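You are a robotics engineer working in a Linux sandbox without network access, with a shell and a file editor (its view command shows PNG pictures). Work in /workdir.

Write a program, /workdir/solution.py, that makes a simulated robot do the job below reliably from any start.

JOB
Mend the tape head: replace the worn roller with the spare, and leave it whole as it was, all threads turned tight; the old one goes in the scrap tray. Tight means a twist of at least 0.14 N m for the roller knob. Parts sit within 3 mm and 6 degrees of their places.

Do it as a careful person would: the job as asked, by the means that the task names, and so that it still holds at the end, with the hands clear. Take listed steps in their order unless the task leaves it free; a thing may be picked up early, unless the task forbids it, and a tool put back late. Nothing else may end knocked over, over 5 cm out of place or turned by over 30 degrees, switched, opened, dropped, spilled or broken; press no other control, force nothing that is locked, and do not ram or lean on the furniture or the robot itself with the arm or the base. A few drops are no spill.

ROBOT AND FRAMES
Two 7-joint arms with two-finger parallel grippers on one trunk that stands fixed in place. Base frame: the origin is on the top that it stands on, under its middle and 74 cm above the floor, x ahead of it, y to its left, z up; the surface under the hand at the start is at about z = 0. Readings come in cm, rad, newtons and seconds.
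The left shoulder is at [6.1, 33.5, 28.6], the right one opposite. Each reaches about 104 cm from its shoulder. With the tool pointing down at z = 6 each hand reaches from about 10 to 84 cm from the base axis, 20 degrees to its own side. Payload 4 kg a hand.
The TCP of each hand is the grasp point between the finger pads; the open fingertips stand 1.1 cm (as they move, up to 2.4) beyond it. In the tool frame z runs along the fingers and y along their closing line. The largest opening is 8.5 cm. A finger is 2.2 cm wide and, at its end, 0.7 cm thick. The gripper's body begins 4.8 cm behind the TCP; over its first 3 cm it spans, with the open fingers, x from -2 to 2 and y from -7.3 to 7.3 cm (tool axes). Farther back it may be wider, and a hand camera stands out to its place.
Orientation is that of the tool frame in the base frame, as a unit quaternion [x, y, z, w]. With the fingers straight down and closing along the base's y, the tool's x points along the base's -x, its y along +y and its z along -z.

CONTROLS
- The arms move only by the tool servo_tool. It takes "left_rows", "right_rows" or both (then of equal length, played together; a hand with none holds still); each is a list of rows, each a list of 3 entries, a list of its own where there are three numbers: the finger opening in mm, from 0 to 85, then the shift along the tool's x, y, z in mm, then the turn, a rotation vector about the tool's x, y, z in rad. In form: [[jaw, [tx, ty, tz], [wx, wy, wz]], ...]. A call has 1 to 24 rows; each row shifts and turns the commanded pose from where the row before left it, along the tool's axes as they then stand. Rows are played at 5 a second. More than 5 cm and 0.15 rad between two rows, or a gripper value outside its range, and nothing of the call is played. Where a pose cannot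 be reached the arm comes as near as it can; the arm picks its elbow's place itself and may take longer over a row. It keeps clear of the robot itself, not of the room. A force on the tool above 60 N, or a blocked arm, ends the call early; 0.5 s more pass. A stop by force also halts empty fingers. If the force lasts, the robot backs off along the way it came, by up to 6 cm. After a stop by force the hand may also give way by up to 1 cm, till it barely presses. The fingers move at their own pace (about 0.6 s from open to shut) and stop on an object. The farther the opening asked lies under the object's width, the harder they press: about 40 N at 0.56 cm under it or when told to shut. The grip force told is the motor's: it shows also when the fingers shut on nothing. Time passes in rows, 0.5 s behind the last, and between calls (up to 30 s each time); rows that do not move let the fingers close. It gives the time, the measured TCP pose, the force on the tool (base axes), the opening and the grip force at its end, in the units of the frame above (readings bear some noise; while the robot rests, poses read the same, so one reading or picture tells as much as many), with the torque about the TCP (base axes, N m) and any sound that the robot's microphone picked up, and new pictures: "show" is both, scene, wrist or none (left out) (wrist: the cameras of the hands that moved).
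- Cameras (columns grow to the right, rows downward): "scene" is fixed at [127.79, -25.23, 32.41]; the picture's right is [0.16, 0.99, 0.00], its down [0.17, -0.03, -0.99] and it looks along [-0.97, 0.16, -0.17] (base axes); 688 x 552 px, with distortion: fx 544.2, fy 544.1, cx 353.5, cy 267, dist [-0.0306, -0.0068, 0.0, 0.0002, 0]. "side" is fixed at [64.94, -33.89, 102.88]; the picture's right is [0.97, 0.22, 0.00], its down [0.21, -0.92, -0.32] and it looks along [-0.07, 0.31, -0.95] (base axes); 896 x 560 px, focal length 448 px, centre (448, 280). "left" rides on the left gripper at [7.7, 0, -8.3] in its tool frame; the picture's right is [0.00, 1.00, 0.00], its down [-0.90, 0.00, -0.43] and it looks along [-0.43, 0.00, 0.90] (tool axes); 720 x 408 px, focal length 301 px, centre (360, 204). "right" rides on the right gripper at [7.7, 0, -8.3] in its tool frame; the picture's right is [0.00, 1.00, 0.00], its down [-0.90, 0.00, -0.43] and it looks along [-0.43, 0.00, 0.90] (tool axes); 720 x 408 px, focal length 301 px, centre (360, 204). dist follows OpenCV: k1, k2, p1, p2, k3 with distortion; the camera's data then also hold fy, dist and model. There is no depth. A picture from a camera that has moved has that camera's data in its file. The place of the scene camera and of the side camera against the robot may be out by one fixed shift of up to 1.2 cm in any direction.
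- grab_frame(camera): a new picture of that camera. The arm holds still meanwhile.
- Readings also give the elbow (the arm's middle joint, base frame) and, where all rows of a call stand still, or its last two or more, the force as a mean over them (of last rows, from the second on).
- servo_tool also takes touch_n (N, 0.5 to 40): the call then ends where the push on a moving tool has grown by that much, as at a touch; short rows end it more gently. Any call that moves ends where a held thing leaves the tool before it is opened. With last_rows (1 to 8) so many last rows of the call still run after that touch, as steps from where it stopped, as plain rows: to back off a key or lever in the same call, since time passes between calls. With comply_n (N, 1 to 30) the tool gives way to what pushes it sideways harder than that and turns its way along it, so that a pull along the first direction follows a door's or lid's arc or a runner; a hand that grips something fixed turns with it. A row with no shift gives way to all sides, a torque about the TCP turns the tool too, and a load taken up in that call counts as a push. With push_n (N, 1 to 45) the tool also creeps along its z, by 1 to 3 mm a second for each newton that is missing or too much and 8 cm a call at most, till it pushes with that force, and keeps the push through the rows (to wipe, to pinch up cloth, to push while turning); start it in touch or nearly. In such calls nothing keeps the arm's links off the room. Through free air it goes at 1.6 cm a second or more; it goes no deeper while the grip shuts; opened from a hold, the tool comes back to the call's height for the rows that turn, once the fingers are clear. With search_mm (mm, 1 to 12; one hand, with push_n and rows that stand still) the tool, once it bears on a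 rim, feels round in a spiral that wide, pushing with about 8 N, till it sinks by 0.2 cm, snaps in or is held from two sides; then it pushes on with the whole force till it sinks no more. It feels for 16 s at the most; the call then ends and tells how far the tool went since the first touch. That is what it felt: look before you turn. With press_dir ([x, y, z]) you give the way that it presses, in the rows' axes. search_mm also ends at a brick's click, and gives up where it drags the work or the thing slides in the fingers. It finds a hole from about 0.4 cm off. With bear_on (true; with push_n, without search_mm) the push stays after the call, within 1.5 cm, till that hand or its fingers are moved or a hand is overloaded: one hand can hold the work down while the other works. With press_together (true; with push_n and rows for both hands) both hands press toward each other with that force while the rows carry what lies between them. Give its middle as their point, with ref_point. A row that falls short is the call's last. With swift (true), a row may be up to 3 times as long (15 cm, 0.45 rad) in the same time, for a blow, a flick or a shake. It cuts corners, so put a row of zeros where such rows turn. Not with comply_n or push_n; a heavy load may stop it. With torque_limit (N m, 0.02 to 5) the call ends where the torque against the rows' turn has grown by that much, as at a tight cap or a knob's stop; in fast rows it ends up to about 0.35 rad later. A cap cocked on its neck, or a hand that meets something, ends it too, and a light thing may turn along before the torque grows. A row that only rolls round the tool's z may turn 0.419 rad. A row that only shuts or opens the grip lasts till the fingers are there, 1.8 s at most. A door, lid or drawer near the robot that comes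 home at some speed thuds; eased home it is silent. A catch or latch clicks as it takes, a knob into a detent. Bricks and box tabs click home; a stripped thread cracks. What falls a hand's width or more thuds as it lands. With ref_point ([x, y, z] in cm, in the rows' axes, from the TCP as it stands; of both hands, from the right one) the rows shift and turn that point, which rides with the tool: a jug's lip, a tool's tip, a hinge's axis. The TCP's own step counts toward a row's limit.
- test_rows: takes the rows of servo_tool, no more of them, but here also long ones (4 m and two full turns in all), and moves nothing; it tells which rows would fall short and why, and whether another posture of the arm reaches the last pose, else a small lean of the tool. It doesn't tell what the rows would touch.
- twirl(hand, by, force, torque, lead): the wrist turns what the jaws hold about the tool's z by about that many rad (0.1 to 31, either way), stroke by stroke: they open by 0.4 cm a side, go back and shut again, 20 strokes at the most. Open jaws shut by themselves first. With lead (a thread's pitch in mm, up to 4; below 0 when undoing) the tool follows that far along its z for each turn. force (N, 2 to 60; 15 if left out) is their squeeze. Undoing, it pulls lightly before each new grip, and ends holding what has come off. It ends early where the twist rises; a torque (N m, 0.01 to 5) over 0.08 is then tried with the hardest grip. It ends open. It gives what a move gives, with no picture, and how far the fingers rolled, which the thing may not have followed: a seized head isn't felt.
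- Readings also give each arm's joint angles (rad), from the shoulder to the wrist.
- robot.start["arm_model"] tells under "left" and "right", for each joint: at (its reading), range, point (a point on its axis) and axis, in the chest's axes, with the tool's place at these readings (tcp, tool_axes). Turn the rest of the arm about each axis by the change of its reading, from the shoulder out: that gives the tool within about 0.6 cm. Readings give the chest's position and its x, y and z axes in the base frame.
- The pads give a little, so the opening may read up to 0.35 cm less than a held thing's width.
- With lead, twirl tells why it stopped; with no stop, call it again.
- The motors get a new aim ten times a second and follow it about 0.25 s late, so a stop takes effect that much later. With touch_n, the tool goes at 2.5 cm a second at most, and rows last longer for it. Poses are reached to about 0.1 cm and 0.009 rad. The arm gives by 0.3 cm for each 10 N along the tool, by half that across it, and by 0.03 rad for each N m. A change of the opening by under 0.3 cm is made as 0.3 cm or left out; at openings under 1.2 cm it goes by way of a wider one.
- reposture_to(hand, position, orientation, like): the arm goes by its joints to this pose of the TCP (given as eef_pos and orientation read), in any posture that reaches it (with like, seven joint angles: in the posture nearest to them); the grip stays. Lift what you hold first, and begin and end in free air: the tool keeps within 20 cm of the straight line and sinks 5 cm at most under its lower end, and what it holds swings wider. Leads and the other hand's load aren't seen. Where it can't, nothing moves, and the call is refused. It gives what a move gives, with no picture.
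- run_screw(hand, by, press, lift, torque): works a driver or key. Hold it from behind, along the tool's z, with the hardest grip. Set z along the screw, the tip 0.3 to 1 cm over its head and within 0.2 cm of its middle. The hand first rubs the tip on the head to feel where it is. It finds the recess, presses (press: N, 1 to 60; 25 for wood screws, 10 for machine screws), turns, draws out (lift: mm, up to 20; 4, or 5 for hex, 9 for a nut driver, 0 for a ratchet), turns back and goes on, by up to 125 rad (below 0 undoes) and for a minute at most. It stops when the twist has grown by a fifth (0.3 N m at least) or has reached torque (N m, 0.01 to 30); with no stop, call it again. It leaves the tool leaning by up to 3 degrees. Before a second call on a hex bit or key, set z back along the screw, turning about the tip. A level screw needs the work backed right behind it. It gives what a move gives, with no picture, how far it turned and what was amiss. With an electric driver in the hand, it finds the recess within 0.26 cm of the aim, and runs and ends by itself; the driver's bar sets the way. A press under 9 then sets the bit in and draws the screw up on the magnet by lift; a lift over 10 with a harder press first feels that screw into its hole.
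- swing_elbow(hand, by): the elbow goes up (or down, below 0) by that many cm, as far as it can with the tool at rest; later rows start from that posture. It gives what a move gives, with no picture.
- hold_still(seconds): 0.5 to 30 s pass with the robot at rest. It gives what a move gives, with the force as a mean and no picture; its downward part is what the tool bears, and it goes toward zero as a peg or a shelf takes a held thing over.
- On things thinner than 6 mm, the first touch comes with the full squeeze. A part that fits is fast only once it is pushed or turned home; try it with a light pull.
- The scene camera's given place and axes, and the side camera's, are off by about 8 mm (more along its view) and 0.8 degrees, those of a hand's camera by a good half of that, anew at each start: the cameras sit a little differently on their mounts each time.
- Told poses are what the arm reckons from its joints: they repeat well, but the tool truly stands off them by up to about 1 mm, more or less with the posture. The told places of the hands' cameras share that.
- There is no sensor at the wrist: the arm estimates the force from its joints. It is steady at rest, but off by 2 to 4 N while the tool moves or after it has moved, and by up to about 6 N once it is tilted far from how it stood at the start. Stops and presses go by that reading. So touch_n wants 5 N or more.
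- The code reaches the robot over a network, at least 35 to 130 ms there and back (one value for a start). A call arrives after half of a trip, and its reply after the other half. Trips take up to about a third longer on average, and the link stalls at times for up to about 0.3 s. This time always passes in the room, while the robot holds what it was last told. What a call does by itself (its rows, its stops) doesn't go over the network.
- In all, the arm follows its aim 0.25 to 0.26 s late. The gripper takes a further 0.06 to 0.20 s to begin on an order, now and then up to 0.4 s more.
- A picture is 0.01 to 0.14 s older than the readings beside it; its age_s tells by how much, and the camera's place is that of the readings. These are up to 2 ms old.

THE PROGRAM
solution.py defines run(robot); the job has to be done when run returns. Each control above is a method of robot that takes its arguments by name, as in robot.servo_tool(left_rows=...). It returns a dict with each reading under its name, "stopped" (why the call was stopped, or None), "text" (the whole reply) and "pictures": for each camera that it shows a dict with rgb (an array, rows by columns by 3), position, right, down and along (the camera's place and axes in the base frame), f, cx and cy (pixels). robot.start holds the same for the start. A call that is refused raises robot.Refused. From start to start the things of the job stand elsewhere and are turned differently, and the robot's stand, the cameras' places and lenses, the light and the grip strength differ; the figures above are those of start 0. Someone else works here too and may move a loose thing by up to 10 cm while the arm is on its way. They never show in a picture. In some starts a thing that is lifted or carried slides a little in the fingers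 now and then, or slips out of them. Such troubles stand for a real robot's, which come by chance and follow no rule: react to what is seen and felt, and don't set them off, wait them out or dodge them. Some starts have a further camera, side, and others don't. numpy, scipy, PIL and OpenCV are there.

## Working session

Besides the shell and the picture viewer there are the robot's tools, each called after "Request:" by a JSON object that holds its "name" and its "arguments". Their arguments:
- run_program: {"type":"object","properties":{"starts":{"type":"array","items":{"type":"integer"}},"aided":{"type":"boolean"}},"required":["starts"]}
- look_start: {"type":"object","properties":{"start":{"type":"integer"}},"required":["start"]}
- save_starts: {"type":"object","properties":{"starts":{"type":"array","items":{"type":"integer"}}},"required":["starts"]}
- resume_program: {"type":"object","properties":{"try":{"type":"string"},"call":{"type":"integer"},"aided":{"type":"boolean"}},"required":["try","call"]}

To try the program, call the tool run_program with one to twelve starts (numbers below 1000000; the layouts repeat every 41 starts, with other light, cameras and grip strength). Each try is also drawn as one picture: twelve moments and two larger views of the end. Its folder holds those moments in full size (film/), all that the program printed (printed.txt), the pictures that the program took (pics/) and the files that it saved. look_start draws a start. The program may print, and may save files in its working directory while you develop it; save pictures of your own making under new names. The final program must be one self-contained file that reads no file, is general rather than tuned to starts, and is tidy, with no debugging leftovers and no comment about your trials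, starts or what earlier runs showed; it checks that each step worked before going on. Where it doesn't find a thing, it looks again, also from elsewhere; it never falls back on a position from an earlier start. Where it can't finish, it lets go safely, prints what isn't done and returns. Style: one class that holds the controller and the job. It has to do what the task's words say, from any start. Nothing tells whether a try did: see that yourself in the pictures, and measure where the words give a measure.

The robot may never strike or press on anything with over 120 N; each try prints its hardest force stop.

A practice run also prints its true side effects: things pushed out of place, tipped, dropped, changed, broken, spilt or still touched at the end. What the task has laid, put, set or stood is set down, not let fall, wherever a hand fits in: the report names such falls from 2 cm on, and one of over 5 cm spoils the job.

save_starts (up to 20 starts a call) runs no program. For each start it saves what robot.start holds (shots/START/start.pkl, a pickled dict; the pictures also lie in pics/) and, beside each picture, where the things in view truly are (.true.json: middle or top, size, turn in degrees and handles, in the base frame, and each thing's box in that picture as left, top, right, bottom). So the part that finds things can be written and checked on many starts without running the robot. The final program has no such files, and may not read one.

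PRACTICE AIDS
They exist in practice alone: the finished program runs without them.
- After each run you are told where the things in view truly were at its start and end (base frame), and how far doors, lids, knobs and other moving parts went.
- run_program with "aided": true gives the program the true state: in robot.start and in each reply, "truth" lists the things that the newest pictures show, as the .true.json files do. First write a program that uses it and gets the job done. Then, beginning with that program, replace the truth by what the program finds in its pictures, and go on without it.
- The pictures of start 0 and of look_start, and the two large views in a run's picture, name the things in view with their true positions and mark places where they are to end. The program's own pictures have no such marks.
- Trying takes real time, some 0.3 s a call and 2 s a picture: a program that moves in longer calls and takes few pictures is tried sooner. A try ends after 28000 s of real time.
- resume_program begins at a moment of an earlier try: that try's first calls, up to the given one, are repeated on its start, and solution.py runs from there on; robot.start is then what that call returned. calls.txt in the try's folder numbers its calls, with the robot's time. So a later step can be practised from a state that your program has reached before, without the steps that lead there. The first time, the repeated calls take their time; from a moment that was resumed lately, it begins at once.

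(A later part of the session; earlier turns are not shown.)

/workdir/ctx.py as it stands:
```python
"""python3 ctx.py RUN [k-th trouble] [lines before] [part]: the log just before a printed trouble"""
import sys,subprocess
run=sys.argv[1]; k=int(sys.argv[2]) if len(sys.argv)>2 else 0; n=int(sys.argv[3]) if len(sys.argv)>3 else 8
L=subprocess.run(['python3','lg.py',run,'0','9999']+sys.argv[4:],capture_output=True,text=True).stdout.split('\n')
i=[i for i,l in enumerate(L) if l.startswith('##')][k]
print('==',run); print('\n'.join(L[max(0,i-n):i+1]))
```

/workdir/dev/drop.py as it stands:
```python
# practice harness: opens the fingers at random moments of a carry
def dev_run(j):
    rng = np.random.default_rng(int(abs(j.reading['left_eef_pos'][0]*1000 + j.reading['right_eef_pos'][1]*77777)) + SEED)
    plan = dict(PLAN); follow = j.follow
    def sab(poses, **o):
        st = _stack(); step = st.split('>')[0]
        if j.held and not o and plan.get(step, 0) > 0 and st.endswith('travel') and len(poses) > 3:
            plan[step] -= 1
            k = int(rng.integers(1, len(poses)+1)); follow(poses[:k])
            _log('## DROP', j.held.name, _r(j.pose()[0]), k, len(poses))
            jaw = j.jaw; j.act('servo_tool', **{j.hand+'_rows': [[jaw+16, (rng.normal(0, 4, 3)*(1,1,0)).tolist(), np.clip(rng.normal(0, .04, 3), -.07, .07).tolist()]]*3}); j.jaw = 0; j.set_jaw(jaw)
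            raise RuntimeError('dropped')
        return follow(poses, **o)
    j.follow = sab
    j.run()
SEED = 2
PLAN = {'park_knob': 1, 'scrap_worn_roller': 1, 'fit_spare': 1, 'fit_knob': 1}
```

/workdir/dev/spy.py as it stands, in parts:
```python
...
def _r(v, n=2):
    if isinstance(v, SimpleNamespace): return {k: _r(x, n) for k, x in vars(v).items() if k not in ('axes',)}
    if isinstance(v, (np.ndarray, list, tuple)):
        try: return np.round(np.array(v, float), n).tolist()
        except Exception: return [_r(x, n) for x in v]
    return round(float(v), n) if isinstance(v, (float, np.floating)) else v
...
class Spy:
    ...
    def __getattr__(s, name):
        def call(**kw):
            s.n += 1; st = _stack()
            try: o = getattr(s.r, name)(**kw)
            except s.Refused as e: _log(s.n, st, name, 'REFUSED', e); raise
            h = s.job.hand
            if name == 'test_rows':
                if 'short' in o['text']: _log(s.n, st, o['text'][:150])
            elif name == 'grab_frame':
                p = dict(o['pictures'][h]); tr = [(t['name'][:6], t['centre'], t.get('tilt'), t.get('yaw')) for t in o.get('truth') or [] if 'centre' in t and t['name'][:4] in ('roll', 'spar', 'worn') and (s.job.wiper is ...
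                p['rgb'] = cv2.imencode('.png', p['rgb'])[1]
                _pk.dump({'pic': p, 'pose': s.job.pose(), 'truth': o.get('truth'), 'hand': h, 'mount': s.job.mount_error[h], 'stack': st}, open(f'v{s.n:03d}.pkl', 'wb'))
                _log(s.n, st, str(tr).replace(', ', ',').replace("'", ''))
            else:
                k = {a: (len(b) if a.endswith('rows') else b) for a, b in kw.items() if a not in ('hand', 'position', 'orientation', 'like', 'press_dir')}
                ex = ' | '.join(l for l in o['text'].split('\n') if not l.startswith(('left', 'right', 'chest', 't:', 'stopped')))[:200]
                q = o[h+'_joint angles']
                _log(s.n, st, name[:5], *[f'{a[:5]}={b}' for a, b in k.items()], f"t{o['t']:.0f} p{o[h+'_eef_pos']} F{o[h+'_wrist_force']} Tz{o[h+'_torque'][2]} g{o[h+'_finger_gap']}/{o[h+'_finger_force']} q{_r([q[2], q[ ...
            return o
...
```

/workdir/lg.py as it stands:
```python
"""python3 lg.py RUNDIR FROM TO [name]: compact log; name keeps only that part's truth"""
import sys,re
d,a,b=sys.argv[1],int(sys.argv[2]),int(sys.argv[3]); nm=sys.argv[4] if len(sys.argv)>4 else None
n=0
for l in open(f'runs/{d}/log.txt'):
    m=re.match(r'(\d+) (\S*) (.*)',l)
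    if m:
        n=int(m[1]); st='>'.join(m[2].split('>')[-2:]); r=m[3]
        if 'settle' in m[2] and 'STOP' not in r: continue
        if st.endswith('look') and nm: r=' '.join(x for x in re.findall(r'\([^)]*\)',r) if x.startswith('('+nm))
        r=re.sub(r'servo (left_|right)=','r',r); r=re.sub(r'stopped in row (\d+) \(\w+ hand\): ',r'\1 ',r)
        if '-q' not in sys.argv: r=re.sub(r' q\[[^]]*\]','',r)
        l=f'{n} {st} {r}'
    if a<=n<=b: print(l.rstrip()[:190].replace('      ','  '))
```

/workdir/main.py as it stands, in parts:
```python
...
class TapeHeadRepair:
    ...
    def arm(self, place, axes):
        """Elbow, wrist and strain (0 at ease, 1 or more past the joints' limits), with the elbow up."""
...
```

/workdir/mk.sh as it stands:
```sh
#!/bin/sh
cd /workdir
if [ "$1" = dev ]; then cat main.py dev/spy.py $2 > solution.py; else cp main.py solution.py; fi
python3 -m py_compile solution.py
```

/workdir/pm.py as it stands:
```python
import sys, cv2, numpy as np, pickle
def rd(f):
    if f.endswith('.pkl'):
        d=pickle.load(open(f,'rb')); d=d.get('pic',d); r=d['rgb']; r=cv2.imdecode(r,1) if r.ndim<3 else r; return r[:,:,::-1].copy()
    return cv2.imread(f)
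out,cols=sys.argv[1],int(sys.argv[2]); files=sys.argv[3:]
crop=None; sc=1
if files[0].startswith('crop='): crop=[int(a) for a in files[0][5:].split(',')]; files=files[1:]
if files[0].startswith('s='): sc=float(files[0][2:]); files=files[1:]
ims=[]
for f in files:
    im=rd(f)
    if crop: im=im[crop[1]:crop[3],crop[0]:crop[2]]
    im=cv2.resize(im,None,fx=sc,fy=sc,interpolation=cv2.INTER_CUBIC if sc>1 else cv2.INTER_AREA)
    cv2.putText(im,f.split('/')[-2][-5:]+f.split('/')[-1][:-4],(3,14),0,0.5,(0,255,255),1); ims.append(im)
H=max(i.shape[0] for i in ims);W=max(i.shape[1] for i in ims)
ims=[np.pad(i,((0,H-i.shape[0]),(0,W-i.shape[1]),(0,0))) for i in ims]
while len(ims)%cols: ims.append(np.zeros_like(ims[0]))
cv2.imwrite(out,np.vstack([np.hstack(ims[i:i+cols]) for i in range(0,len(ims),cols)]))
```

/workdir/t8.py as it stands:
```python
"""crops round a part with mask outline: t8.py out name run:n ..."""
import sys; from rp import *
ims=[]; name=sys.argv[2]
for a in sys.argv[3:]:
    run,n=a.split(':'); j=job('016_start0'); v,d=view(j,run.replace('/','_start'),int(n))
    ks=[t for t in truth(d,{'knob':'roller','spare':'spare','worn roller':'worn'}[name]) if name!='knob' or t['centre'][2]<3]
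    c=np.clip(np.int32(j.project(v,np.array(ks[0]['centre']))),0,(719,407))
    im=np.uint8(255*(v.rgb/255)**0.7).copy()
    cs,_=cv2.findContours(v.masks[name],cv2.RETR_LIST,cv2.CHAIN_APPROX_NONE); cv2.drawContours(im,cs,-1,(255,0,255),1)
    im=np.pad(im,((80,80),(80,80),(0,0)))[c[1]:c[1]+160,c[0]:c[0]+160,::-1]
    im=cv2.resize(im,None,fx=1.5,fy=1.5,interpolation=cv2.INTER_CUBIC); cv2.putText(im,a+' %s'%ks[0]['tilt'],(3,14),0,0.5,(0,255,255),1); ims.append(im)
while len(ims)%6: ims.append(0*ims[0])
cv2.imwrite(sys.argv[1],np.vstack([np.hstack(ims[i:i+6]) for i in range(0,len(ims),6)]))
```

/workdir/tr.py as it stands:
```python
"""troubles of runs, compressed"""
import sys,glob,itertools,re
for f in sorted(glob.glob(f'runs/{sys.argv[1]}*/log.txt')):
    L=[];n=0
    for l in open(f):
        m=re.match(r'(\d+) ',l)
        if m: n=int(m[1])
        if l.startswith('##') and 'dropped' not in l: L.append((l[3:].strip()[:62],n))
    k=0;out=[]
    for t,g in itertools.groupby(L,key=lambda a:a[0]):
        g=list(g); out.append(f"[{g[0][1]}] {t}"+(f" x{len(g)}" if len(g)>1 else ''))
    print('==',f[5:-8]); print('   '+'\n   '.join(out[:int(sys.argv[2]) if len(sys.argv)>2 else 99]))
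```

```bash
cd /workdir && python3 - <<'E'
s=open('dev/spy.py').read()
s=s.replace("q{_r([q[2], q[4], q[5], q[6]], 1)}\"","q{_r([q[2], q[4], q[5], q[6], s.job.arm(np.array(o[h+'_eef_pos']), Rotation.from_quat(o[h+'_orientation']).as_matrix())[0][2]-o[h+'_elbow'][2]], 1)}\"")
open('dev/spy.py','w').write(s)
E
grep -c "_elbow" dev/spy.py; sed -i 's/^SEED = .*/SEED = 3/' dev/drop.py; ./mk.sh dev dev/drop.py
```

```text
1
```

Request:
{"name": "run_program", "arguments": {"starts": [3,9,13,10,11,12,17,18,22,28,36,37], "aided": true}}

```text
start 3: the program ran to its end; ended at 1003 s after 783 calls; force stops 0; side effects: head worn was dropped, not set down; picture: runs/022_start3/film.png
truly, at the start (base frame, cm): spare middle [64.3, -16.1, 2.5], turned 7.0 degrees; wiping roller middle [73.5, -14.0, 4.3], turned 0.0 degrees; roller knob middle [56.5, -14.0, 7.8], turned 0.0 degrees; roller knob middle [73.5, -14.0, 7.8], turned 0.0 degrees; worn roller middle [56.5, -14.0, 4.3], turned 0.0 degrees; scrap tray top [39.8, -4.2, 0.4], turned -17.0 degrees; tape head leaflet middle [69.2, 22.7, 13.3], turned 4.0 degrees; scrap tray middle [39.8, -4.2, 1.5], turned -17.0 degrees
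truly, at the end (base frame, cm): spare middle [64.3, -16.1, 2.5], turned 7.0 degrees; wiping roller middle [73.5, -14.0, 4.3], turned 0.0 degrees; roller knob middle [53.0, -29.3, 0.9], turned 21.0 degrees; roller knob middle [73.5, -14.0, 7.8], turned 0.0 degrees; worn roller middle [37.2, -1.2, 2.4], turned -70.0 degrees; scrap tray top [39.6, -4.2, 0.4], turned -17.0 degrees
scrap_worn_roller: the worn roller is nowhere to be seen
Not done: put the worn roller in the tray; fit the spare; screw the kn

start 9: the program ran to its end; ended at 740 s after 332 calls; force stops 0; side effects: head worn was dropped, not set down; picture: runs/022_start9/film.png
truly, at the start (base frame, cm): spare middle [23.9, 1.2, 2.5], turned -19.0 degrees; wiping roller middle [41.5, 9.0, 4.3], turned -180.0 degrees; roller knob middle [58.5, 9.0, 7.8], turned 180.0 degrees; roller knob middle [41.5, 9.0, 7.8], turned 180.0 degrees; worn roller middle [58.5, 9.0, 4.3], turned 180.0 degrees; scrap tray top [72.9, 3.2, 0.4], turned -148.0 degrees; tape head leaflet middle [63.0, -22.9, 13.3], turned -178.0 degrees
truly, at the end (base frame, cm): spare middle [58.5, 9.0, 4.3], turned 17.0 degrees; wiping roller middle [41.5, 9.0, 4.3], turned -180.0 degrees; roller knob middle [58.5, 9.0, 7.8], turned -113.0 degrees; roller knob middle [41.5, 9.0, 7.8], turned 180.0 degrees; worn roller middle [71.0, 1.4, 2.4], turned -145.0 degrees; scrap tray top [72.9, 3.1, 0.4], turned -148.0 degrees
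The knob held a twist of 0.35 N m.
The tape head is mended.

start 13: the program ran to its end; ended at 858 s after 386 calls; force stops 0; side effects: none; picture: runs/022_start13/film.png
truly, at the start (base frame, cm): spare middle [45.3, 8.9, 2.5], turned 15.0 degrees; wiping roller middle [51.5, 9.0, 4.3], turned -180.0 degrees; roller knob middle [68.5, 9.0, 7.8], turned 180.0 degrees; roller knob middle [51.5, 9.0, 7.8], turned 180.0 degrees; worn roller middle [68.5, 9.0, 4.3], turned 180.0 degrees; scrap tray top [88.5, -1.7, 0.4], turned 172.0 degrees; tape head leaflet middle [67.7, -27.2, 13.3], turned 167.0 degrees
truly, at the end (base frame, cm): spare middle [68.5, 9.0, 4.3], turned 22.0 degrees; wiping roller middle [51.5, 9.0, 4.3], turned -180.0 degrees; roller knob middle [68.5, 9.0, 7.8], turned -100.0 degrees; roller knob middle [51.5, 9.0, 7.8], turned 180.0 degrees; worn roller middle [90.3, -2.7, 2.9], turned 154.0 degrees; scrap tray top [88.5, -1.7, 0.4], turned 172.0 degrees
The knob held a twist of 0.43 N m.
The tape head is mended.

start 10: the program ran to its end; ended at 1005 s after 519 calls; force stops 0; side effects: none; picture: runs/022_start10/film.png
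truly, at the start (base frame, cm): spare middle [79.8, -13.6, 2.5], turned -95.0 degrees; wiping roller middle [68.5, -14.0, 4.3], turned 0.0 degrees; roller knob middle [51.5, -14.0, 7.8], turned 0.0 degrees; roller knob middle [68.5, -14.0, 7.8], turned 0.0 degrees; worn roller middle [51.5, -14.0, 4.3], turned 0.0 degrees; scrap tray top [29.8, -15.9, 0.4], turned 31.0 degrees; tape head leaflet middle [64.0, 14.4, 13.3], turned -4.0 degrees; scrap tray middle [29.8, -15.9, 1.5], turned 31.0 degrees
truly, at the end (base frame, cm): spare middle [51.5, -14.0, 4.3], turned -80.0 degrees; wiping roller middle [68.5, -14.0, 4.3], turned 0.0 degrees; roller knob middle [51.5, -14.0, 7.8], turned -72.0 degrees; roller knob middle [68.5, -14.0, 7.8], turned 0.0 degrees; worn roller middle [30.1, -16.4, 2.9], turned 12.0 degrees; scrap tray top [29.7, -16.3, 0.4], turned 31.0 degrees
fit_spare: stopped in row 3 (right hand): the held thing left the tool
fit_knob: something is under the knob
The knob held a twist of 0.40 N m.
The tape head is mended.

start 11: the program ran to its end; ended at 839 s after 391 calls; force stops 0; side effects: none; picture: runs/022_start11/film.png
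truly, at the start (base frame, cm): spare middle [22.9, 10.3, 2.5], turned 12.0 degrees; wiping roller middle [41.5, 9.0, 4.3], turned 180.0 degrees; roller knob middle [58.5, 9.0, 7.8], turned 180.0 degrees; roller knob middle [41.5, 9.0, 7.8], turned 180.0 degrees; worn roller middle [58.5, 9.0, 4.3], turned 180.0 degrees; scrap tray top [78.7, -0.2, 0.4], turned 177.0 degrees; tape head leaflet middle [61.6, -22.2, 13.3], turned -177.0 degrees
truly, at the end (base frame, cm): spare middle [58.6, 9.0, 4.3], turned 65.0 degrees; wiping roller middle [41.5, 9.0, 4.3], turned 180.0 degrees; roller knob middle [58.5, 9.0, 7.8], turned 121.0 degrees; roller knob middle [41.5, 9.0, 7.8], turned 180.0 degrees; worn roller middle [78.9, -0.7, 2.9], turned 60.0 degrees; scrap tray top [78.7, -0.2, 0.4], turned 177.0 degrees
scrap_worn_roller: the arm cannot follow any way there
The knob held a twist of 0.43 N m.
The tape head is mended.

start 12: the program ran to its end; ended at 907 s after 430 calls; force stops 0; side effects: none; picture: runs/022_start12/film.png
truly, at the start (base frame, cm): spare middle [96.6, -4.4, 2.5], turned -31.0 degrees; wiping roller middle [68.5, -9.0, 4.3], turned 0.0 degrees; roller knob middle [51.5, -9.0, 7.8], turned 0.0 degrees; roller knob middle [68.5, -9.0, 7.8], turned 0.0 degrees; worn roller middle [51.5, -9.0, 4.3], turned 0.0 degrees; scrap tray top [36.6, -3.1, 0.4], turned -36.0 degrees; tape head leaflet middle [58.9, 24.6, 13.3], turned -15.0 degrees; scrap tray middle [36.6, -3.1, 1.5], turned -36.0 degrees
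truly, at the end (base frame, cm): spare middle [51.5, -8.9, 4.3], turned -18.0 degrees; wiping roller middle [68.5, -9.0, 4.3], turned 0.0 degrees; roller knob middle [51.5, -9.0, 7.8], turned -167.0 degrees; roller knob middle [68.5, -9.0, 7.8], turned 0.0 degrees; worn roller middle [36.1, -3.0, 2.9], turned -165.0 degrees; scrap tray top [36.6, -3.1, 0.4], turned -36.0 degrees
The knob held a twist of 0.48 N m.
The tape head is mended.

start 17: the program ran to its end; ended at 865 s after 631 calls; force stops 0; side effects: head knob front on the floor; picture: runs/022_start17/film.png
truly, at the start (base frame, cm): spare middle [65.1, -15.7, 2.5], turned 166.0 degrees; wiping roller middle [73.5, -9.0, 4.3], turned 0.0 degrees; roller knob middle [56.5, -9.0, 7.8], turned 0.0 degrees; roller knob middle [73.5, -9.0, 7.8], turned 0.0 degrees; worn roller middle [56.5, -9.0, 4.3], turned 0.0 degrees; scrap tray top [39.4, -7.5, 0.4], turned 33.0 degrees; scrap tray middle [39.4, -7.5, 1.5], turned 33.0 degrees
truly, at the end (base frame, cm): spare middle [65.1, -15.7, 2.5], turned 166.0 degrees; wiping roller middle [73.5, -9.0, 4.3], turned 0.0 degrees; roller knob middle [189.3, 154.4, -72.5], turned -139.0 degrees; roller knob middle [73.5, -9.0, 7.8], turned 0.0 degrees; worn roller middle [56.5, -9.0, 4.3], turned 0.0 degrees; scrap tray top [39.4, -7.5, 0.4], turned 33.0 degrees
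park_knob: the knob is nowhere to be seen
Not done: set the knob aside; put the worn roller in the tray; fit the

start 18: the program ran to its end; ended at 785 s after 347 calls; force stops 0; side effects: none; picture: runs/022_start18/film.png
truly, at the start (base frame, cm): spare middle [84.7, -8.0, 2.5], turned -19.0 degrees; wiping roller middle [68.5, -9.0, 4.3], turned 0.0 degrees; roller knob middle [51.5, -9.0, 7.8], turned 0.0 degrees; roller knob middle [68.5, -9.0, 7.8], turned 0.0 degrees; worn roller middle [51.5, -9.0, 4.3], turned 0.0 degrees; scrap tray top [32.5, 8.0, 0.4], turned -11.0 degrees; scrap tray middle [32.5, 8.0, 1.5], turned -11.0 degrees; tape head leaflet middle [71.1, 18.0, 13.3], turned -8.0 degrees
truly, at the end (base frame, cm): spare middle [51.6, -9.0, 4.3], turned 2.0 degrees; wiping roller middle [68.5, -9.0, 4.3], turned 0.0 degrees; roller knob middle [51.5, -9.0, 7.8], turned 26.0 degrees; roller knob middle [68.5, -9.0, 7.8], turned 0.0 degrees; worn roller middle [32.1, 8.0, 2.9], turned -102.0 degrees; scrap tray top [32.5, 8.0, 0.4], turned -11.0 degrees
The knob held a twist of 0.37 N m.
The tape head is mended.

start 22: the program ran to its end; ended at 950 s after 496 calls; force stops 0; side effects: none; picture: runs/022_start22/film.png
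truly, at the start (base frame, cm): spare middle [63.6, -14.3, 2.5], turned -116.0 degrees; wiping roller middle [73.5, -9.0, 4.3], turned 0.0 degrees; roller knob middle [56.5, -9.0, 7.8], turned 0.0 degrees; roller knob middle [73.5, -9.0, 7.8], turned 0.0 degrees; worn roller middle [56.5, -9.0, 4.3], turned 0.0 degrees; scrap tray top [34.6, -11.6, 0.4], turned 39.0 degrees; tape head leaflet middle [56.7, 23.9, 13.3], turned -17.0 degrees; scrap tray middle [34.6, -11.6, 1.5], turned 39.0 degrees
truly, at the end (base frame, cm): spare middle [56.5, -9.0, 4.3], turned -110.0 degrees; wiping roller middle [73.5, -9.0, 4.3], turned 0.0 degrees; roller knob middle [56.5, -9.0, 7.8], turned 104.0 degrees; roller knob middle [73.5, -9.0, 7.8], turned 0.0 degrees; worn roller middle [34.2, -11.9, 2.9], turned 13.0 degrees; scrap tray top [34.6, -11.6, 0.4], turned 39.0 degrees
fit_spare: stopped in row 3 (right hand): the held thing left the tool
The knob held a twist of 0.69 N m.
The tape head is mended.

start 28: the program ran to its end; ended at 750 s after 310 calls; force stops 0; side effects: head worn was dropped, not set down; picture: runs/022_start28/film.png
truly, at the start (base frame, cm): spare middle [80.8, -5.4, 2.5], turned 99.0 degrees; wiping roller middle [68.5, -9.0, 4.3], turned 0.0 degrees; roller knob middle [51.5, -9.0, 7.8], turned 0.0 degrees; roller knob middle [68.5, -9.0, 7.8], turned 0.0 degrees; worn roller middle [51.5, -9.0, 4.3], turned 0.0 degrees; scrap tray top [38.2, -7.7, 0.4], turned 22.0 degrees; tape head leaflet middle [60.9, 24.5, 13.3], turned 16.0 degrees; scrap tray middle [38.2, -7.7, 1.5], turned 22.0 degrees
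truly, at the end (base frame, cm): spare middle [51.5, -9.0, 4.3], turned 93.0 degrees; wiping roller middle [68.5, -9.0, 4.3], turned 0.0 degrees; roller knob middle [51.5, -9.0, 7.8], turned -111.0 degrees; roller knob middle [68.5, -9.0, 7.8], turned 0.0 degrees; worn roller middle [42.2, -8.6, 2.9], turned 19.0 degrees; scrap tray top [38.6, -7.7, 0.4], turned 22.0 degrees
The knob held a twist of 0.35 N m.
The tape head is mended.

start 36: the program ran to its end; ended at 1055 s after 519 calls; force stops 0; side effects: none; picture: runs/022_start36/film.png
truly, at the start (base frame, cm): spare middle [9.7, -15.8, 2.5], turned -144.0 degrees; wiping roller middle [21.0, -8.5, 4.3], turned -90.0 degrees; roller knob middle [21.0, 8.5, 7.8], turned -90.0 degrees; roller knob middle [21.0, -8.5, 7.8], turned -90.0 degrees; worn roller middle [21.0, 8.5, 4.3], turned -90.0 degrees; scrap tray top [20.5, 27.6, 0.4], turned -86.0 degrees; tape head leaflet middle [53.9, 13.0, 13.3], turned -106.0 degrees; scrap tray middle [20.5, 27.6, 1.5], turned -86.0 degrees
truly, at the end (base frame, cm): spare middle [21.0, 8.6, 4.3], turned -111.0 degrees; wiping roller middle [21.0, -8.5, 4.3], turned -90.0 degrees; roller knob middle [21.0, 8.5, 7.8], turned -42.0 degrees; roller knob middle [21.0, -8.5, 7.8], turned -90.0 degrees; worn roller middle [20.8, 27.0, 2.9], turned -118.0 degrees; scrap tray top [20.5, 27.6, 0.4], turned -86.0 degrees
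fit_knob: something is under the knob
The knob held a twist of 0.38 N m.
The tape head is mended.

start 37: the program ran to its end; ended at 959 s after 686 calls; force stops 0; side effects: head worn on the floor; head worn was dropped, not set down; picture: runs/022_start37/film.png
truly, at the start (base frame, cm): spare middle [55.5, -21.0, 2.5], turned -7.0 degrees; wiping roller middle [68.5, -14.0, 4.3], turned 0.0 degrees; roller knob middle [51.5, -14.0, 7.8], turned 0.0 degrees; roller knob middle [68.5, -14.0, 7.8], turned 0.0 degrees; worn roller middle [51.5, -14.0, 4.3], turned 0.0 degrees; scrap tray top [36.3, -2.2, 0.4], turned 19.0 degrees; scrap tray middle [36.3, -2.2, 1.5], turned 19.0 degrees; tape head leaflet middle [71.8, 21.4, 13.3], turned -2.0 degrees
truly, at the end (base frame, cm): spare middle [55.5, -21.0, 2.5], turned -7.0 degrees; wiping roller middle [68.5, -14.0, 4.3], turned 0.0 degrees; roller knob middle [43.3, -22.7, 0.9], turned -94.0 degrees; roller knob middle [68.5, -14.0, 7.8], turned 0.0 degrees; worn roller middle [116.0, -109.5, -72.0], turned 58.0 degrees; scrap tray top [35.6, -1.2, 0.4], turned 23.0 degrees
scrap_worn_roller: the worn roller is nowhere to be seen
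Not done: put the worn roller in the tray; fit the spare; screw the kn
```

```bash
cd /workdir && python3 lg.py 022_start3 105 175 worn | cut -c1-130 | grep -v "stance {\|hover>\|scan>travel" | head -50; python3 ctx.py 022_start10 5 12 roll | cut -c1-170; python3 tr.py 022_start36; python3 tr.py 022_start10;  grep -c swing runs/022*/log.txt
```

```text
105 reach>travel r11 t341 p[56.4,-13.85,10.3] F[2.2,-0.5,-0.2] Tz0.07 g5.59/0.1
106 reach>move r11 touch=8 t344 p[56.4,-13.84,5.31] F[1.1,-0.4,0.1] Tz0.06 g5.59/0.0
107 squeeze>set_jaw r2 t345 p[56.41,-13.89,5.34] F[0.7,-1.7,-1.4] Tz-0.04 g3.92/24.3
108 pull_worn_roller>move r5 touch=12 t347 p[56.41,-13.88,6.74] F[-1.0,-3.3,-3.7] Tz-0.15 g3.92/24.5
109 pull_worn_roller>move r9 t349 p[56.37,-13.81,13.42] F[1.3,-0.8,-1.5] Tz-0.12 g3.92/23.8
111 carry_to>travel r5 t351 p[50.05,-9.03,14.97] F[1.5,-1.6,0.5] Tz-0.05 g3.92/24.1
## DROP worn roller [50.05, -9.03, 14.97] 5 11
112 carry_to>travel r3 t352 p[54.42,-9.35,14.98] F[-1.0,-0.4,-0.7] Tz-0.14 g4.88/0.0  heard: thud
113 travel>set_jaw r2 t353 p[54.42,-9.36,14.94] F[-0.7,-0.6,-0.4] Tz-0.15 g3.15/0.0
## scrap_worn_roller: dropped
114 back_off hold_ secon=1.0 t355 p[54.42,-9.36,14.95] F[-0.8,-0.5,-0.4] Tz-0.15 g3.15/0.0
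115 back_off>set_jaw r2 t356 p[54.42,-9.36,14.95] F[-1.0,-0.5,-0.5] Tz-0.15 g4.55/0.1
118 locate_tray>look (worn r,[37.2,-1.2,2.4],90,-70.0)
  find_tray {centre: [39.0,-4.0,0.0]}
119 inspect>set_jaw r2 t360 p[38.93,-3.95,17.9] F[0.0,-0.5,-0.4] Tz-0.17 g8.51/0.1
122 inspect>look (worn r,[37.2,-1.2,2.4],90,-70.0)
125 inspect>look (worn r,[37.2,-1.2,2.4],90,-70.0)
128 inspect>look (worn r,[37.2,-1.2,2.4],90,-70.0)
131 guesses>look (worn r,[37.2,-1.2,2.4],90,-70.0)
134 scan>look (worn r,[37.2,-1.2,2.4],90,-70.0)
137 scan>look (worn r,[37.2,-1.2,2.4],90,-70.0)
140 scan>look (worn r,[37.2,-1.2,2.4],90,-70.0)
143 scan>look (worn r,[37.2,-1.2,2.4],90,-70.0)
146 scan>look (worn r,[37.2,-1.2,2.4],90,-70.0)
149 inspect>look (worn r,[37.2,-1.2,2.4],90,-70.0)
152 inspect>look (worn r,[37.2,-1.2,2.4],90,-70.0)
155 inspect>look (worn r,[37.2,-1.2,2.4],90,-70.0)
158 scan>look (worn r,[37.2,-1.2,2.4],90,-70.0)
161 scan>look (worn r,[37.2,-1.2,2.4],90,-70.0)
164 scan>look (worn r,[37.2,-1.2,2.4],90,-70.0)
168 scan>look (worn r,[37.2,-1.2,2.4],90,-70.0)
171 scan>look (worn r,[37.2,-1.2,2.4],90,-70.0)
174 scan>look (worn r,[37.2,-1.2,2.4],90,-70.0)
== 022_start10
312 pick>move r12 touch=8 t565 p[53.08,-19.73,2.81] F[0.4,-0.7,1.6] Tz0.03 g4.52/0.1
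315 has_moved>look (roller,[53.2,-19.7,0.9],0,73.0)
  has_moved False
316 lift>set_jaw r2 t568 p[53.25,-19.78,2.86] F[0.3,0.0,1.5] Tz-0.02 g3.32/0.1
317 lift>set_jaw r2 t569 p[53.24,-19.76,2.92] F[0.4,0.1,1.7] Tz-0.09 g2.88/20.2
318 lift>move r2 t570 p[53.18,-19.75,3.46] F[0.3,0.1,1.2] Tz-0.12 g2.88/20.8
319 squeeze>set_jaw r2 t571 p[53.18,-19.74,3.45] F[0.3,0.1,1.2] Tz-0.13 g2.88/33.5
320 lift>move r3 t572 p[53.26,-19.81,5.84] F[-0.3,-0.4,1.1] Tz-0.07 g2.88/33.7
321 measure_load>look (roller,[53.3,-19.8,3.9],0,73.0)
  find_end {top: [53.18,-19.78,4.79],axis: [-0.0,0.01,1.0]}
323 start_thread>travel r24 t578 p[51.33,-13.96,16.01] F[1.7,-1.2,1.2] Tz-0.05 g2.88/33.8
324 start_thread>travel r2 t579 p[51.25,-13.93,12.9] F[-0.3,-0.1,2.9] Tz-0.18 g2.88/33.6
## DROP knob [51.25, -13.93, 12.9] 26 26
== 022_start36
   [73] DROP knob [18.34, 4.99, 14.98] 15 34
   [138] DROP worn roller [20.07, 26.97, 7.85] 10 10
   [182] DROP spare [14.92, -13.67, 13.02] 4 16
   [338] DROP knob [15.65, 1.19, 8.03] 4 18
   [385] fit_knob: something is under the knob
   [515] The knob held a twist of 0.38 N m.
   [515] The tape head is mended.
== 022_start10
   [71] DROP knob [51.73, -18.49, 14.01] 12 35
   [137] DROP worn roller [51.4, -13.96, 14.64] 1 12
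   [236] fit_spare: stopped in row 3 (right hand): the held thing left 
   [324] DROP knob [51.25, -13.93, 12.9] 26 26
   [375] fit_knob: something is under the knob x5
   [515] The knob held a twist of 0.40 N m.
   [515] The tape head is mended.
runs/022_start10/log.txt:2
runs/022_start11/log.txt:1
runs/022_start12/log.txt:2
runs/022_start13/log.txt:0
runs/022_start17/log.txt:1
runs/022_start18/log.txt:0
runs/022_start22/log.txt:2
runs/022_start28/log.txt:1
runs/022_start3/log.txt:1
runs/022_start36/log.txt:1
runs/022_start37/log.txt:1
runs/022_start9/log.txt:0
```

```bash
cd /workdir && python3 t8.py v/a.png "worn roller" 022/3:118 022/3:131 022/3:134 022/3:137 022/3:149 022/3:152 022/3:155 022/3:158 022/3:161 022/3:164 022/3:168 022/3:171; python3 lg.py 022_start10 356 392 roll | cut -c1-170 | grep -v "hover>\|has_moved"; python3 lg.py 022_start36 376 396 roll -q| cut -c1-190 | grep -v "hover>\|has_moved"
```

```text
357 pick>travel r11 t609 p[36.76,-6.21,8.77] F[1.3,-1.5,3.4] Tz-0.32 g4.48/0.1
359 pick>move r12 touch=8 t612 p[36.81,-6.38,2.79] F[0.1,-1.3,4.7] Tz-0.15 g4.48/0.0
362 lift>set_jaw r2 t614 p[36.79,-6.24,2.79] F[0.1,-0.9,4.6] Tz-0.16 g3.35/0.0
363 lift>set_jaw r2 t615 p[36.79,-6.23,2.8] F[0.1,-0.8,4.7] Tz-0.17 g2.81/20.1
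364 lift>move r2 t616 p[36.85,-6.29,3.4] F[-0.5,-1.0,3.0] Tz-0.19 g2.81/19.9
365 squeeze>set_jaw r2 t617 p[36.84,-6.3,3.39] F[-0.5,-1.1,3.0] Tz-0.19 g2.81/27.6
366 lift>move r3 t618 p[36.82,-6.29,5.81] F[1.2,-2.6,2.6] Tz-0.36 g2.81/27.5
367 measure_load>look (roller,[36.4,-6.5,3.8],180,-51.0)
  find_end None
  stance {place: [29.0,6.0,2.23],turn: 0.7,lean: 1.15,opening: 44.5,room: 1.02,score: 0.96}
369 carry_to>travel r24 t624 p[31.35,1.9,7.99] F[1.1,0.7,0.5] Tz0.15 g2.81/27.6
370 carry_to>travel r7 t626 p[29.29,4.09,7.93] F[-0.1,0.6,0.6] Tz0.03 g2.81/27.4
371 travel>raise_elbow swing by=13.434132799499494 t628 p[29.19,4.12,7.92] F[0.3,0.8,0.4] Tz0.15 g2.81/27.8
372 measure_load>look (roller,[29.0,6.1,7.7],77,4.0)
  find_end None
373 lower_to>move r24 touch=6 t634 p[29.19,4.1,3.26] F[-0.2,1.0,2.4] Tz-0.01 g2.81/27.0
374 lower_to>move r24 touch=6 t635 p[29.27,4.07,3.05] F[0.0,0.9,3.9] Tz0.03 g2.81/27.4 STOP 4 the force on the tool changed by as muc
375 measure_load>look (roller,[29.1,6.0,2.8],78,5.0)
  find_end None
## fit_knob: something is under the knob
376 back_off hold_ secon=1.0 t637 p[29.19,4.1,3.1] F[-0.4,1.0,4.1] Tz0.05 g2.81/27.5
377 back_off>move r22 touch=15 t642 p[29.19,3.88,13.92] F[1.7,-0.3,-0.4] Tz0.23 g2.81/26.5
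378 measure_load>look (roller,[29.0,5.8,13.7],77,4.0)
  find_end None
  stance {place: [29.0,6.0,2.23],turn: 0.7,lean: 1.15,opening: 44.5,room: 1.02,score: 0.96}
380 carry_to>travel r6 t644 p[29.31,4.16,8.0] F[0.2,1.0,0.6] Tz0.11 g2.81/27.4
381 measure_load>look (roller,[29.1,6.1,7.8],76,4.0)
  find_end None
382 lower_to>move r24 touch=6 t650 p[29.38,4.13,3.31] F[1.0,1.3,4.0] Tz0.25 g2.81/27.6
383 lower_to>move r24 touch=6 t651 p[29.34,4.22,3.09] F[-0.1,2.3,3.2] Tz-0.04 g2.81/27.5 STOP 4 the force on the tool changed by as muc
384 measure_load>look (roller,[29.2,6.2,2.8],77,4.0)
  find_end None
## fit_knob: something is under the knob
385 back_off hold_ secon=1.0 t652 p[29.31,4.13,3.12] F[1.1,3.0,3.6] Tz0.15 g2.81/27.8
386 back_off>move r22 touch=15 t657 p[29.24,3.94,13.94] F[1.6,-0.5,0.2] Tz0.09 g2.81/27.7
387 measure_load>look (roller,[29.0,5.9,13.7],77,4.0)
  find_end None
  stance {place: [29.0,6.0,2.23],turn: 0.7,lean: 1.15,opening: 44.5,room: 1.02,score: 0.96}
389 carry_to>travel r6 t659 p[29.26,4.1,7.99] F[1.7,-0.2,0.5] Tz0.27 g2.81/27.2
390 measure_load>look (roller,[29.0,6.0,7.8],77,4.0)
  find_end None
391 lower_to>move r24 touch=6 t665 p[29.3,4.1,3.27] F[-0.2,0.8,2.5] Tz-0.05 g2.81/27.1
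392 lower_to>move r24 touch=6 t666 p[29.3,4.09,3.06] F[0.2,1.4,3.6] Tz0.08 g2.81/27.9 STOP 4 the force on the tool changed by as muc
376 lift>move r3 t676 p[15.99,4.69,5.49] F[0.4,-0.8,-1.0] Tz-0.05 g2.88/35.1 q[-0.8,0.8,0.7,-0.8,3.9]
377 measure_load>look (roller,[16.0,4.7,3.8],180,128.0)
  find_end None
  stance {place: [43.0,-18.0,2.23],turn: 0.8,lean: 1.15,opening: 44.5,room: 1.47,score: 1.14}
378 travel>in_reach right hand would fall short: row 12 (row 12: joint 4 at its end (1 is at the shoulder); short by 1.2 cm and 0.035 rad; another posture of the arm reac
380 carry_to>travel r24 t683 p[40.62,-12.02,18.03] F[-1.1,0.1,1.2] Tz-0.01 g2.88/35.3 q[-1.0,0.4,0.2,0.1,1.6]
381 carry_to>travel r12 t686 p[42.39,-19.34,7.95] F[-2.8,0.2,1.7] Tz-0.35 g2.88/35.4 q[-0.7,1.5,-0.5,0.3,6.2]
382 measure_load>look (roller,[43.0,-17.9,7.3],114,142.0)
  find_end {top: [41.75,-20.31,11.25],axis: [-0.3,-0.71,0.64]}
383 lower_to>move r24 touch=6 t692 p[42.39,-19.34,3.23] F[-3.7,-1.3,2.1] Tz-0.32 g2.88/35.5 q[-0.6,1.4,-0.5,0.5,5.8]
384 lower_to>move r24 touch=6 t694 p[42.38,-19.29,2.3] F[-2.7,-0.2,2.6] Tz-0.28 g2.88/35.5 q[-0.6,1.5,-0.5,0.5,5.8] STOP 8 the force on the tool changed by as muc
385 measure_load>look (roller,[43.0,-17.9,1.7],113,142.0)
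  find_end None
## fit_knob: something is under the knob
386 back_off hold_ secon=1.0 t696 p[42.38,-19.29,2.3] F[-2.8,0.0,2.5] Tz-0.27 g2.88/34.9 q[-0.6,1.5,-0.5,0.5,5.9]
387 back_off>move r24 touch=15 t701 p[42.41,-19.33,14.06] F[-2.8,-3.1,-1.0] Tz-0.18 g2.88/36.1 q[-0.8,1.6,-0.5,0.1,6.3]
388 measure_load>look (roller,[43.0,-17.9,13.4],113,142.0)
  find_end None
  stance {place: [43.0,-20.0,2.74],turn: 0.0,lean: 0.27,opening: 44.5,room: 1.54,score: 1.2}
389 travel>in_reach right hand would fall short: row 8, 9, 10, 11, 12, 13, 14, 15 (row 8: joint 4 at its end (1 is at the shoulder); short by 0.1 cm and 0.07 rad; another
391 carry_to>travel r24 t708 p[38.23,-5.92,30.99] F[0.4,-1.4,-0.7] Tz0.11 g2.88/35.6 q[-1.0,0.4,1.4,-0.3,2.1]
392 carry_to>travel r13 t711 p[41.23,-20.76,7.98] F[-0.4,-0.7,1.6] Tz-0.02 g2.88/35.5 q[-0.3,0.8,0.2,-0.8,0.4]
393 measure_load>look (roller,[41.7,-20.6,6.4],164,78.0)
  find_end None
394 lower_to>move r24 touch=6 t716 p[41.32,-20.73,3.23] F[-0.6,-1.3,3.3] Tz0.15 g2.88/35.6 q[0.1,0.9,-0.1,-0.9,0.1]
395 lower_to>move r24 touch=6 t718 p[41.21,-20.73,2.72] F[0.6,-2.1,0.8] Tz0.04 g2.88/35.5 q[0.2,0.9,-0.1,-0.9,0.1] STOP 5 the force on the tool changed by as muc
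396 measure_load>look (roller,[41.7,-20.6,1.1],170,77.0)
  find_end None
```

View /workdir/v/a.png

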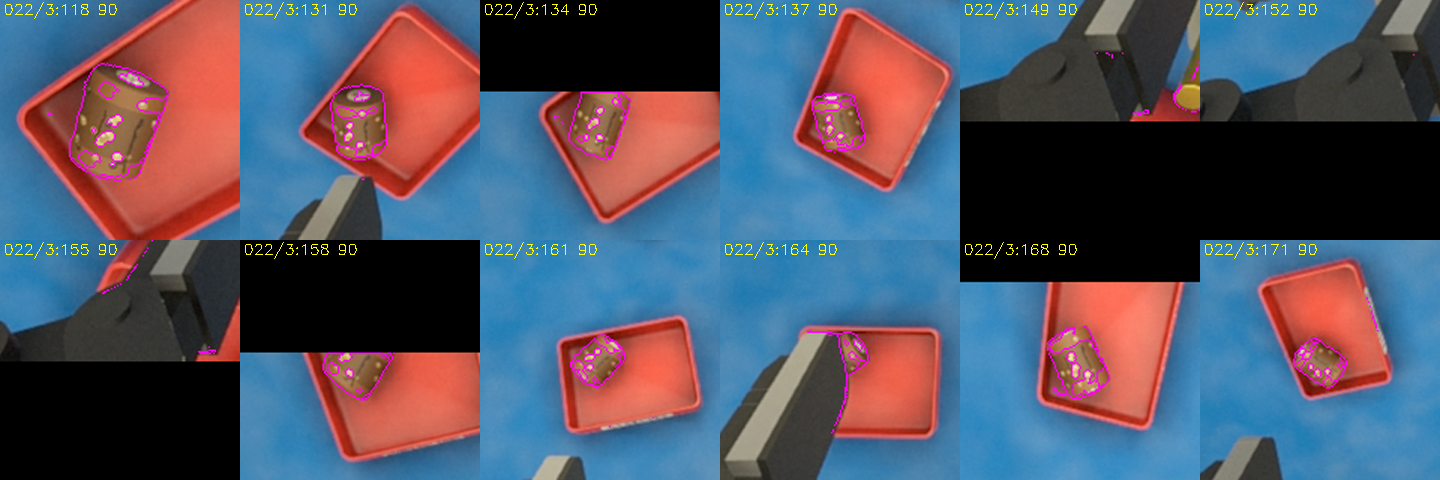

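```bash
cd /workdir && grep -E "^(37[0-7]|41[0-9]|42[0-2]) " runs/022_start10/log.txt | cut -d' ' -f1,3- | cut -c1-260; ls runs/022_start10/film; python3 pm.py v/a.png 2 runs/022_start10/v375.pkl runs/022_start10/film/08*.png runs/022_start36/v382.pkl runs/022_start10/film/09*.png
```

```text
370 servo right=7 t626 p[29.29,4.09,7.93] F[-0.1,0.6,0.6] Tz0.03 g2.81/27.4 q[-1.0,0.7,-0.3,1.1,15.4]  
371 swing by=13.434132799499494 t628 p[29.19,4.12,7.92] F[0.3,0.8,0.4] Tz0.15 g2.81/27.8 q[-0.4,1.3,-0.9,0.3,2.1]  
372 [(spare,[51.5,-14.0,4.3],0,-80.0),(roller,[29.0,6.1,7.7],77,4.0),(worn r,[30.0,-16.0,2.9],0,13.0)]
373 servo right=24 touch=6 t634 p[29.19,4.1,3.26] F[-0.2,1.0,2.4] Tz-0.01 g2.81/27.0 q[-0.4,1.2,-0.9,0.5,2.1]  
374 servo right=24 touch=6 t635 p[29.27,4.07,3.05] F[0.0,0.9,3.9] Tz0.03 g2.81/27.4 q[-0.4,1.2,-0.9,0.5,2.1] STOP stopped in row 4 (right hand): the force on the tool changed by as muc 
375 [(spare,[51.5,-14.0,4.3],0,-80.0),(roller,[29.1,6.0,2.8],78,5.0),(worn r,[30.1,-16.0,2.9],0,13.0)]
376 hold_ secon=1.0 t637 p[29.19,4.1,3.1] F[-0.4,1.0,4.1] Tz0.05 g2.81/27.5 q[-0.4,1.2,-0.9,0.5,2.1]  
377 servo right=22 touch=15 t642 p[29.19,3.88,13.92] F[1.7,-0.3,-0.4] Tz0.23 g2.81/26.5 q[-0.5,1.3,-0.8,0.1,2.2]  
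410 servo right=24 touch=6 t698 p[29.29,4.03,2.99] F[2.4,1.6,3.8] Tz0.46 g2.81/27.1 q[-0.4,1.2,-0.9,0.5,2.3] STOP stopped in row 4 (right hand): the force on the tool changed by as muc 
411 [(spare,[51.5,-14.0,4.3],0,-80.0),(roller,[29.1,6.0,2.7],77,4.0),(worn r,[30.1,-16.3,2.9],0,12.0)]
412 hold_ secon=1.0 t699 p[29.29,4.02,3.01] F[0.9,0.9,4.4] Tz0.24 g2.81/27.3 q[-0.4,1.2,-0.9,0.5,2.3]  
413 servo right=22 touch=15 t704 p[29.24,3.82,13.8] F[-0.1,1.2,0.1] Tz0.07 g2.81/27.6 q[-0.5,1.3,-0.8,0.2,2.5]  
414 [(spare,[51.5,-14.0,4.3],0,-80.0),(roller,[29.0,5.8,13.5],77,4.0),(worn r,[30.1,-16.3,2.9],0,12.0)]
416 servo right=6 t706 p[29.23,4.08,8.09] F[0.0,1.6,1.1] Tz0.02 g2.81/27.5 q[-0.4,1.3,-0.8,0.4,2.6]  
417 [(spare,[51.5,-14.0,4.3],0,-80.0),(roller,[29.0,5.9,7.8],75,4.0),(worn r,[30.1,-16.3,2.9],0,12.0)]
418 servo right=24 touch=6 t712 p[29.25,4.11,3.28] F[1.4,0.2,2.0] Tz0.23 g2.81/27.6 q[-0.4,1.2,-0.8,0.5,2.4]  
419 servo right=24 touch=6 t713 p[29.22,4.09,2.83] F[0.3,1.6,4.0] Tz0.08 g2.81/27.3 q[-0.4,1.2,-0.8,0.5,2.5] STOP stopped in row 6 (right hand): the force on the tool changed by as muc 
420 [(spare,[51.5,-14.0,4.3],0,-80.0),(roller,[29.0,5.9,2.5],76,4.0),(worn r,[30.1,-16.4,2.9],0,12.0)]
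421 servo right=2 t715 p[29.22,4.08,2.88] F[-0.5,1.4,5.0] Tz0.07 g3.25/0.0 q[-0.4,1.2,-0.8,0.5,2.4]  
422 servo right=2 t716 p[29.24,4.08,2.86] F[-0.5,1.1,5.1] Tz0.02 g4.44/0.1 q[-0.4,1.2,-0.8,0.5,2.4]  
00_0s.png
01_24s.png
02_51s.png
03_71s.png
04_158s.png
05_314s.png
06_390s.png
07_458s.png
08_565s.png
09_665s.png
10_846s.png
11_1005s.png
```

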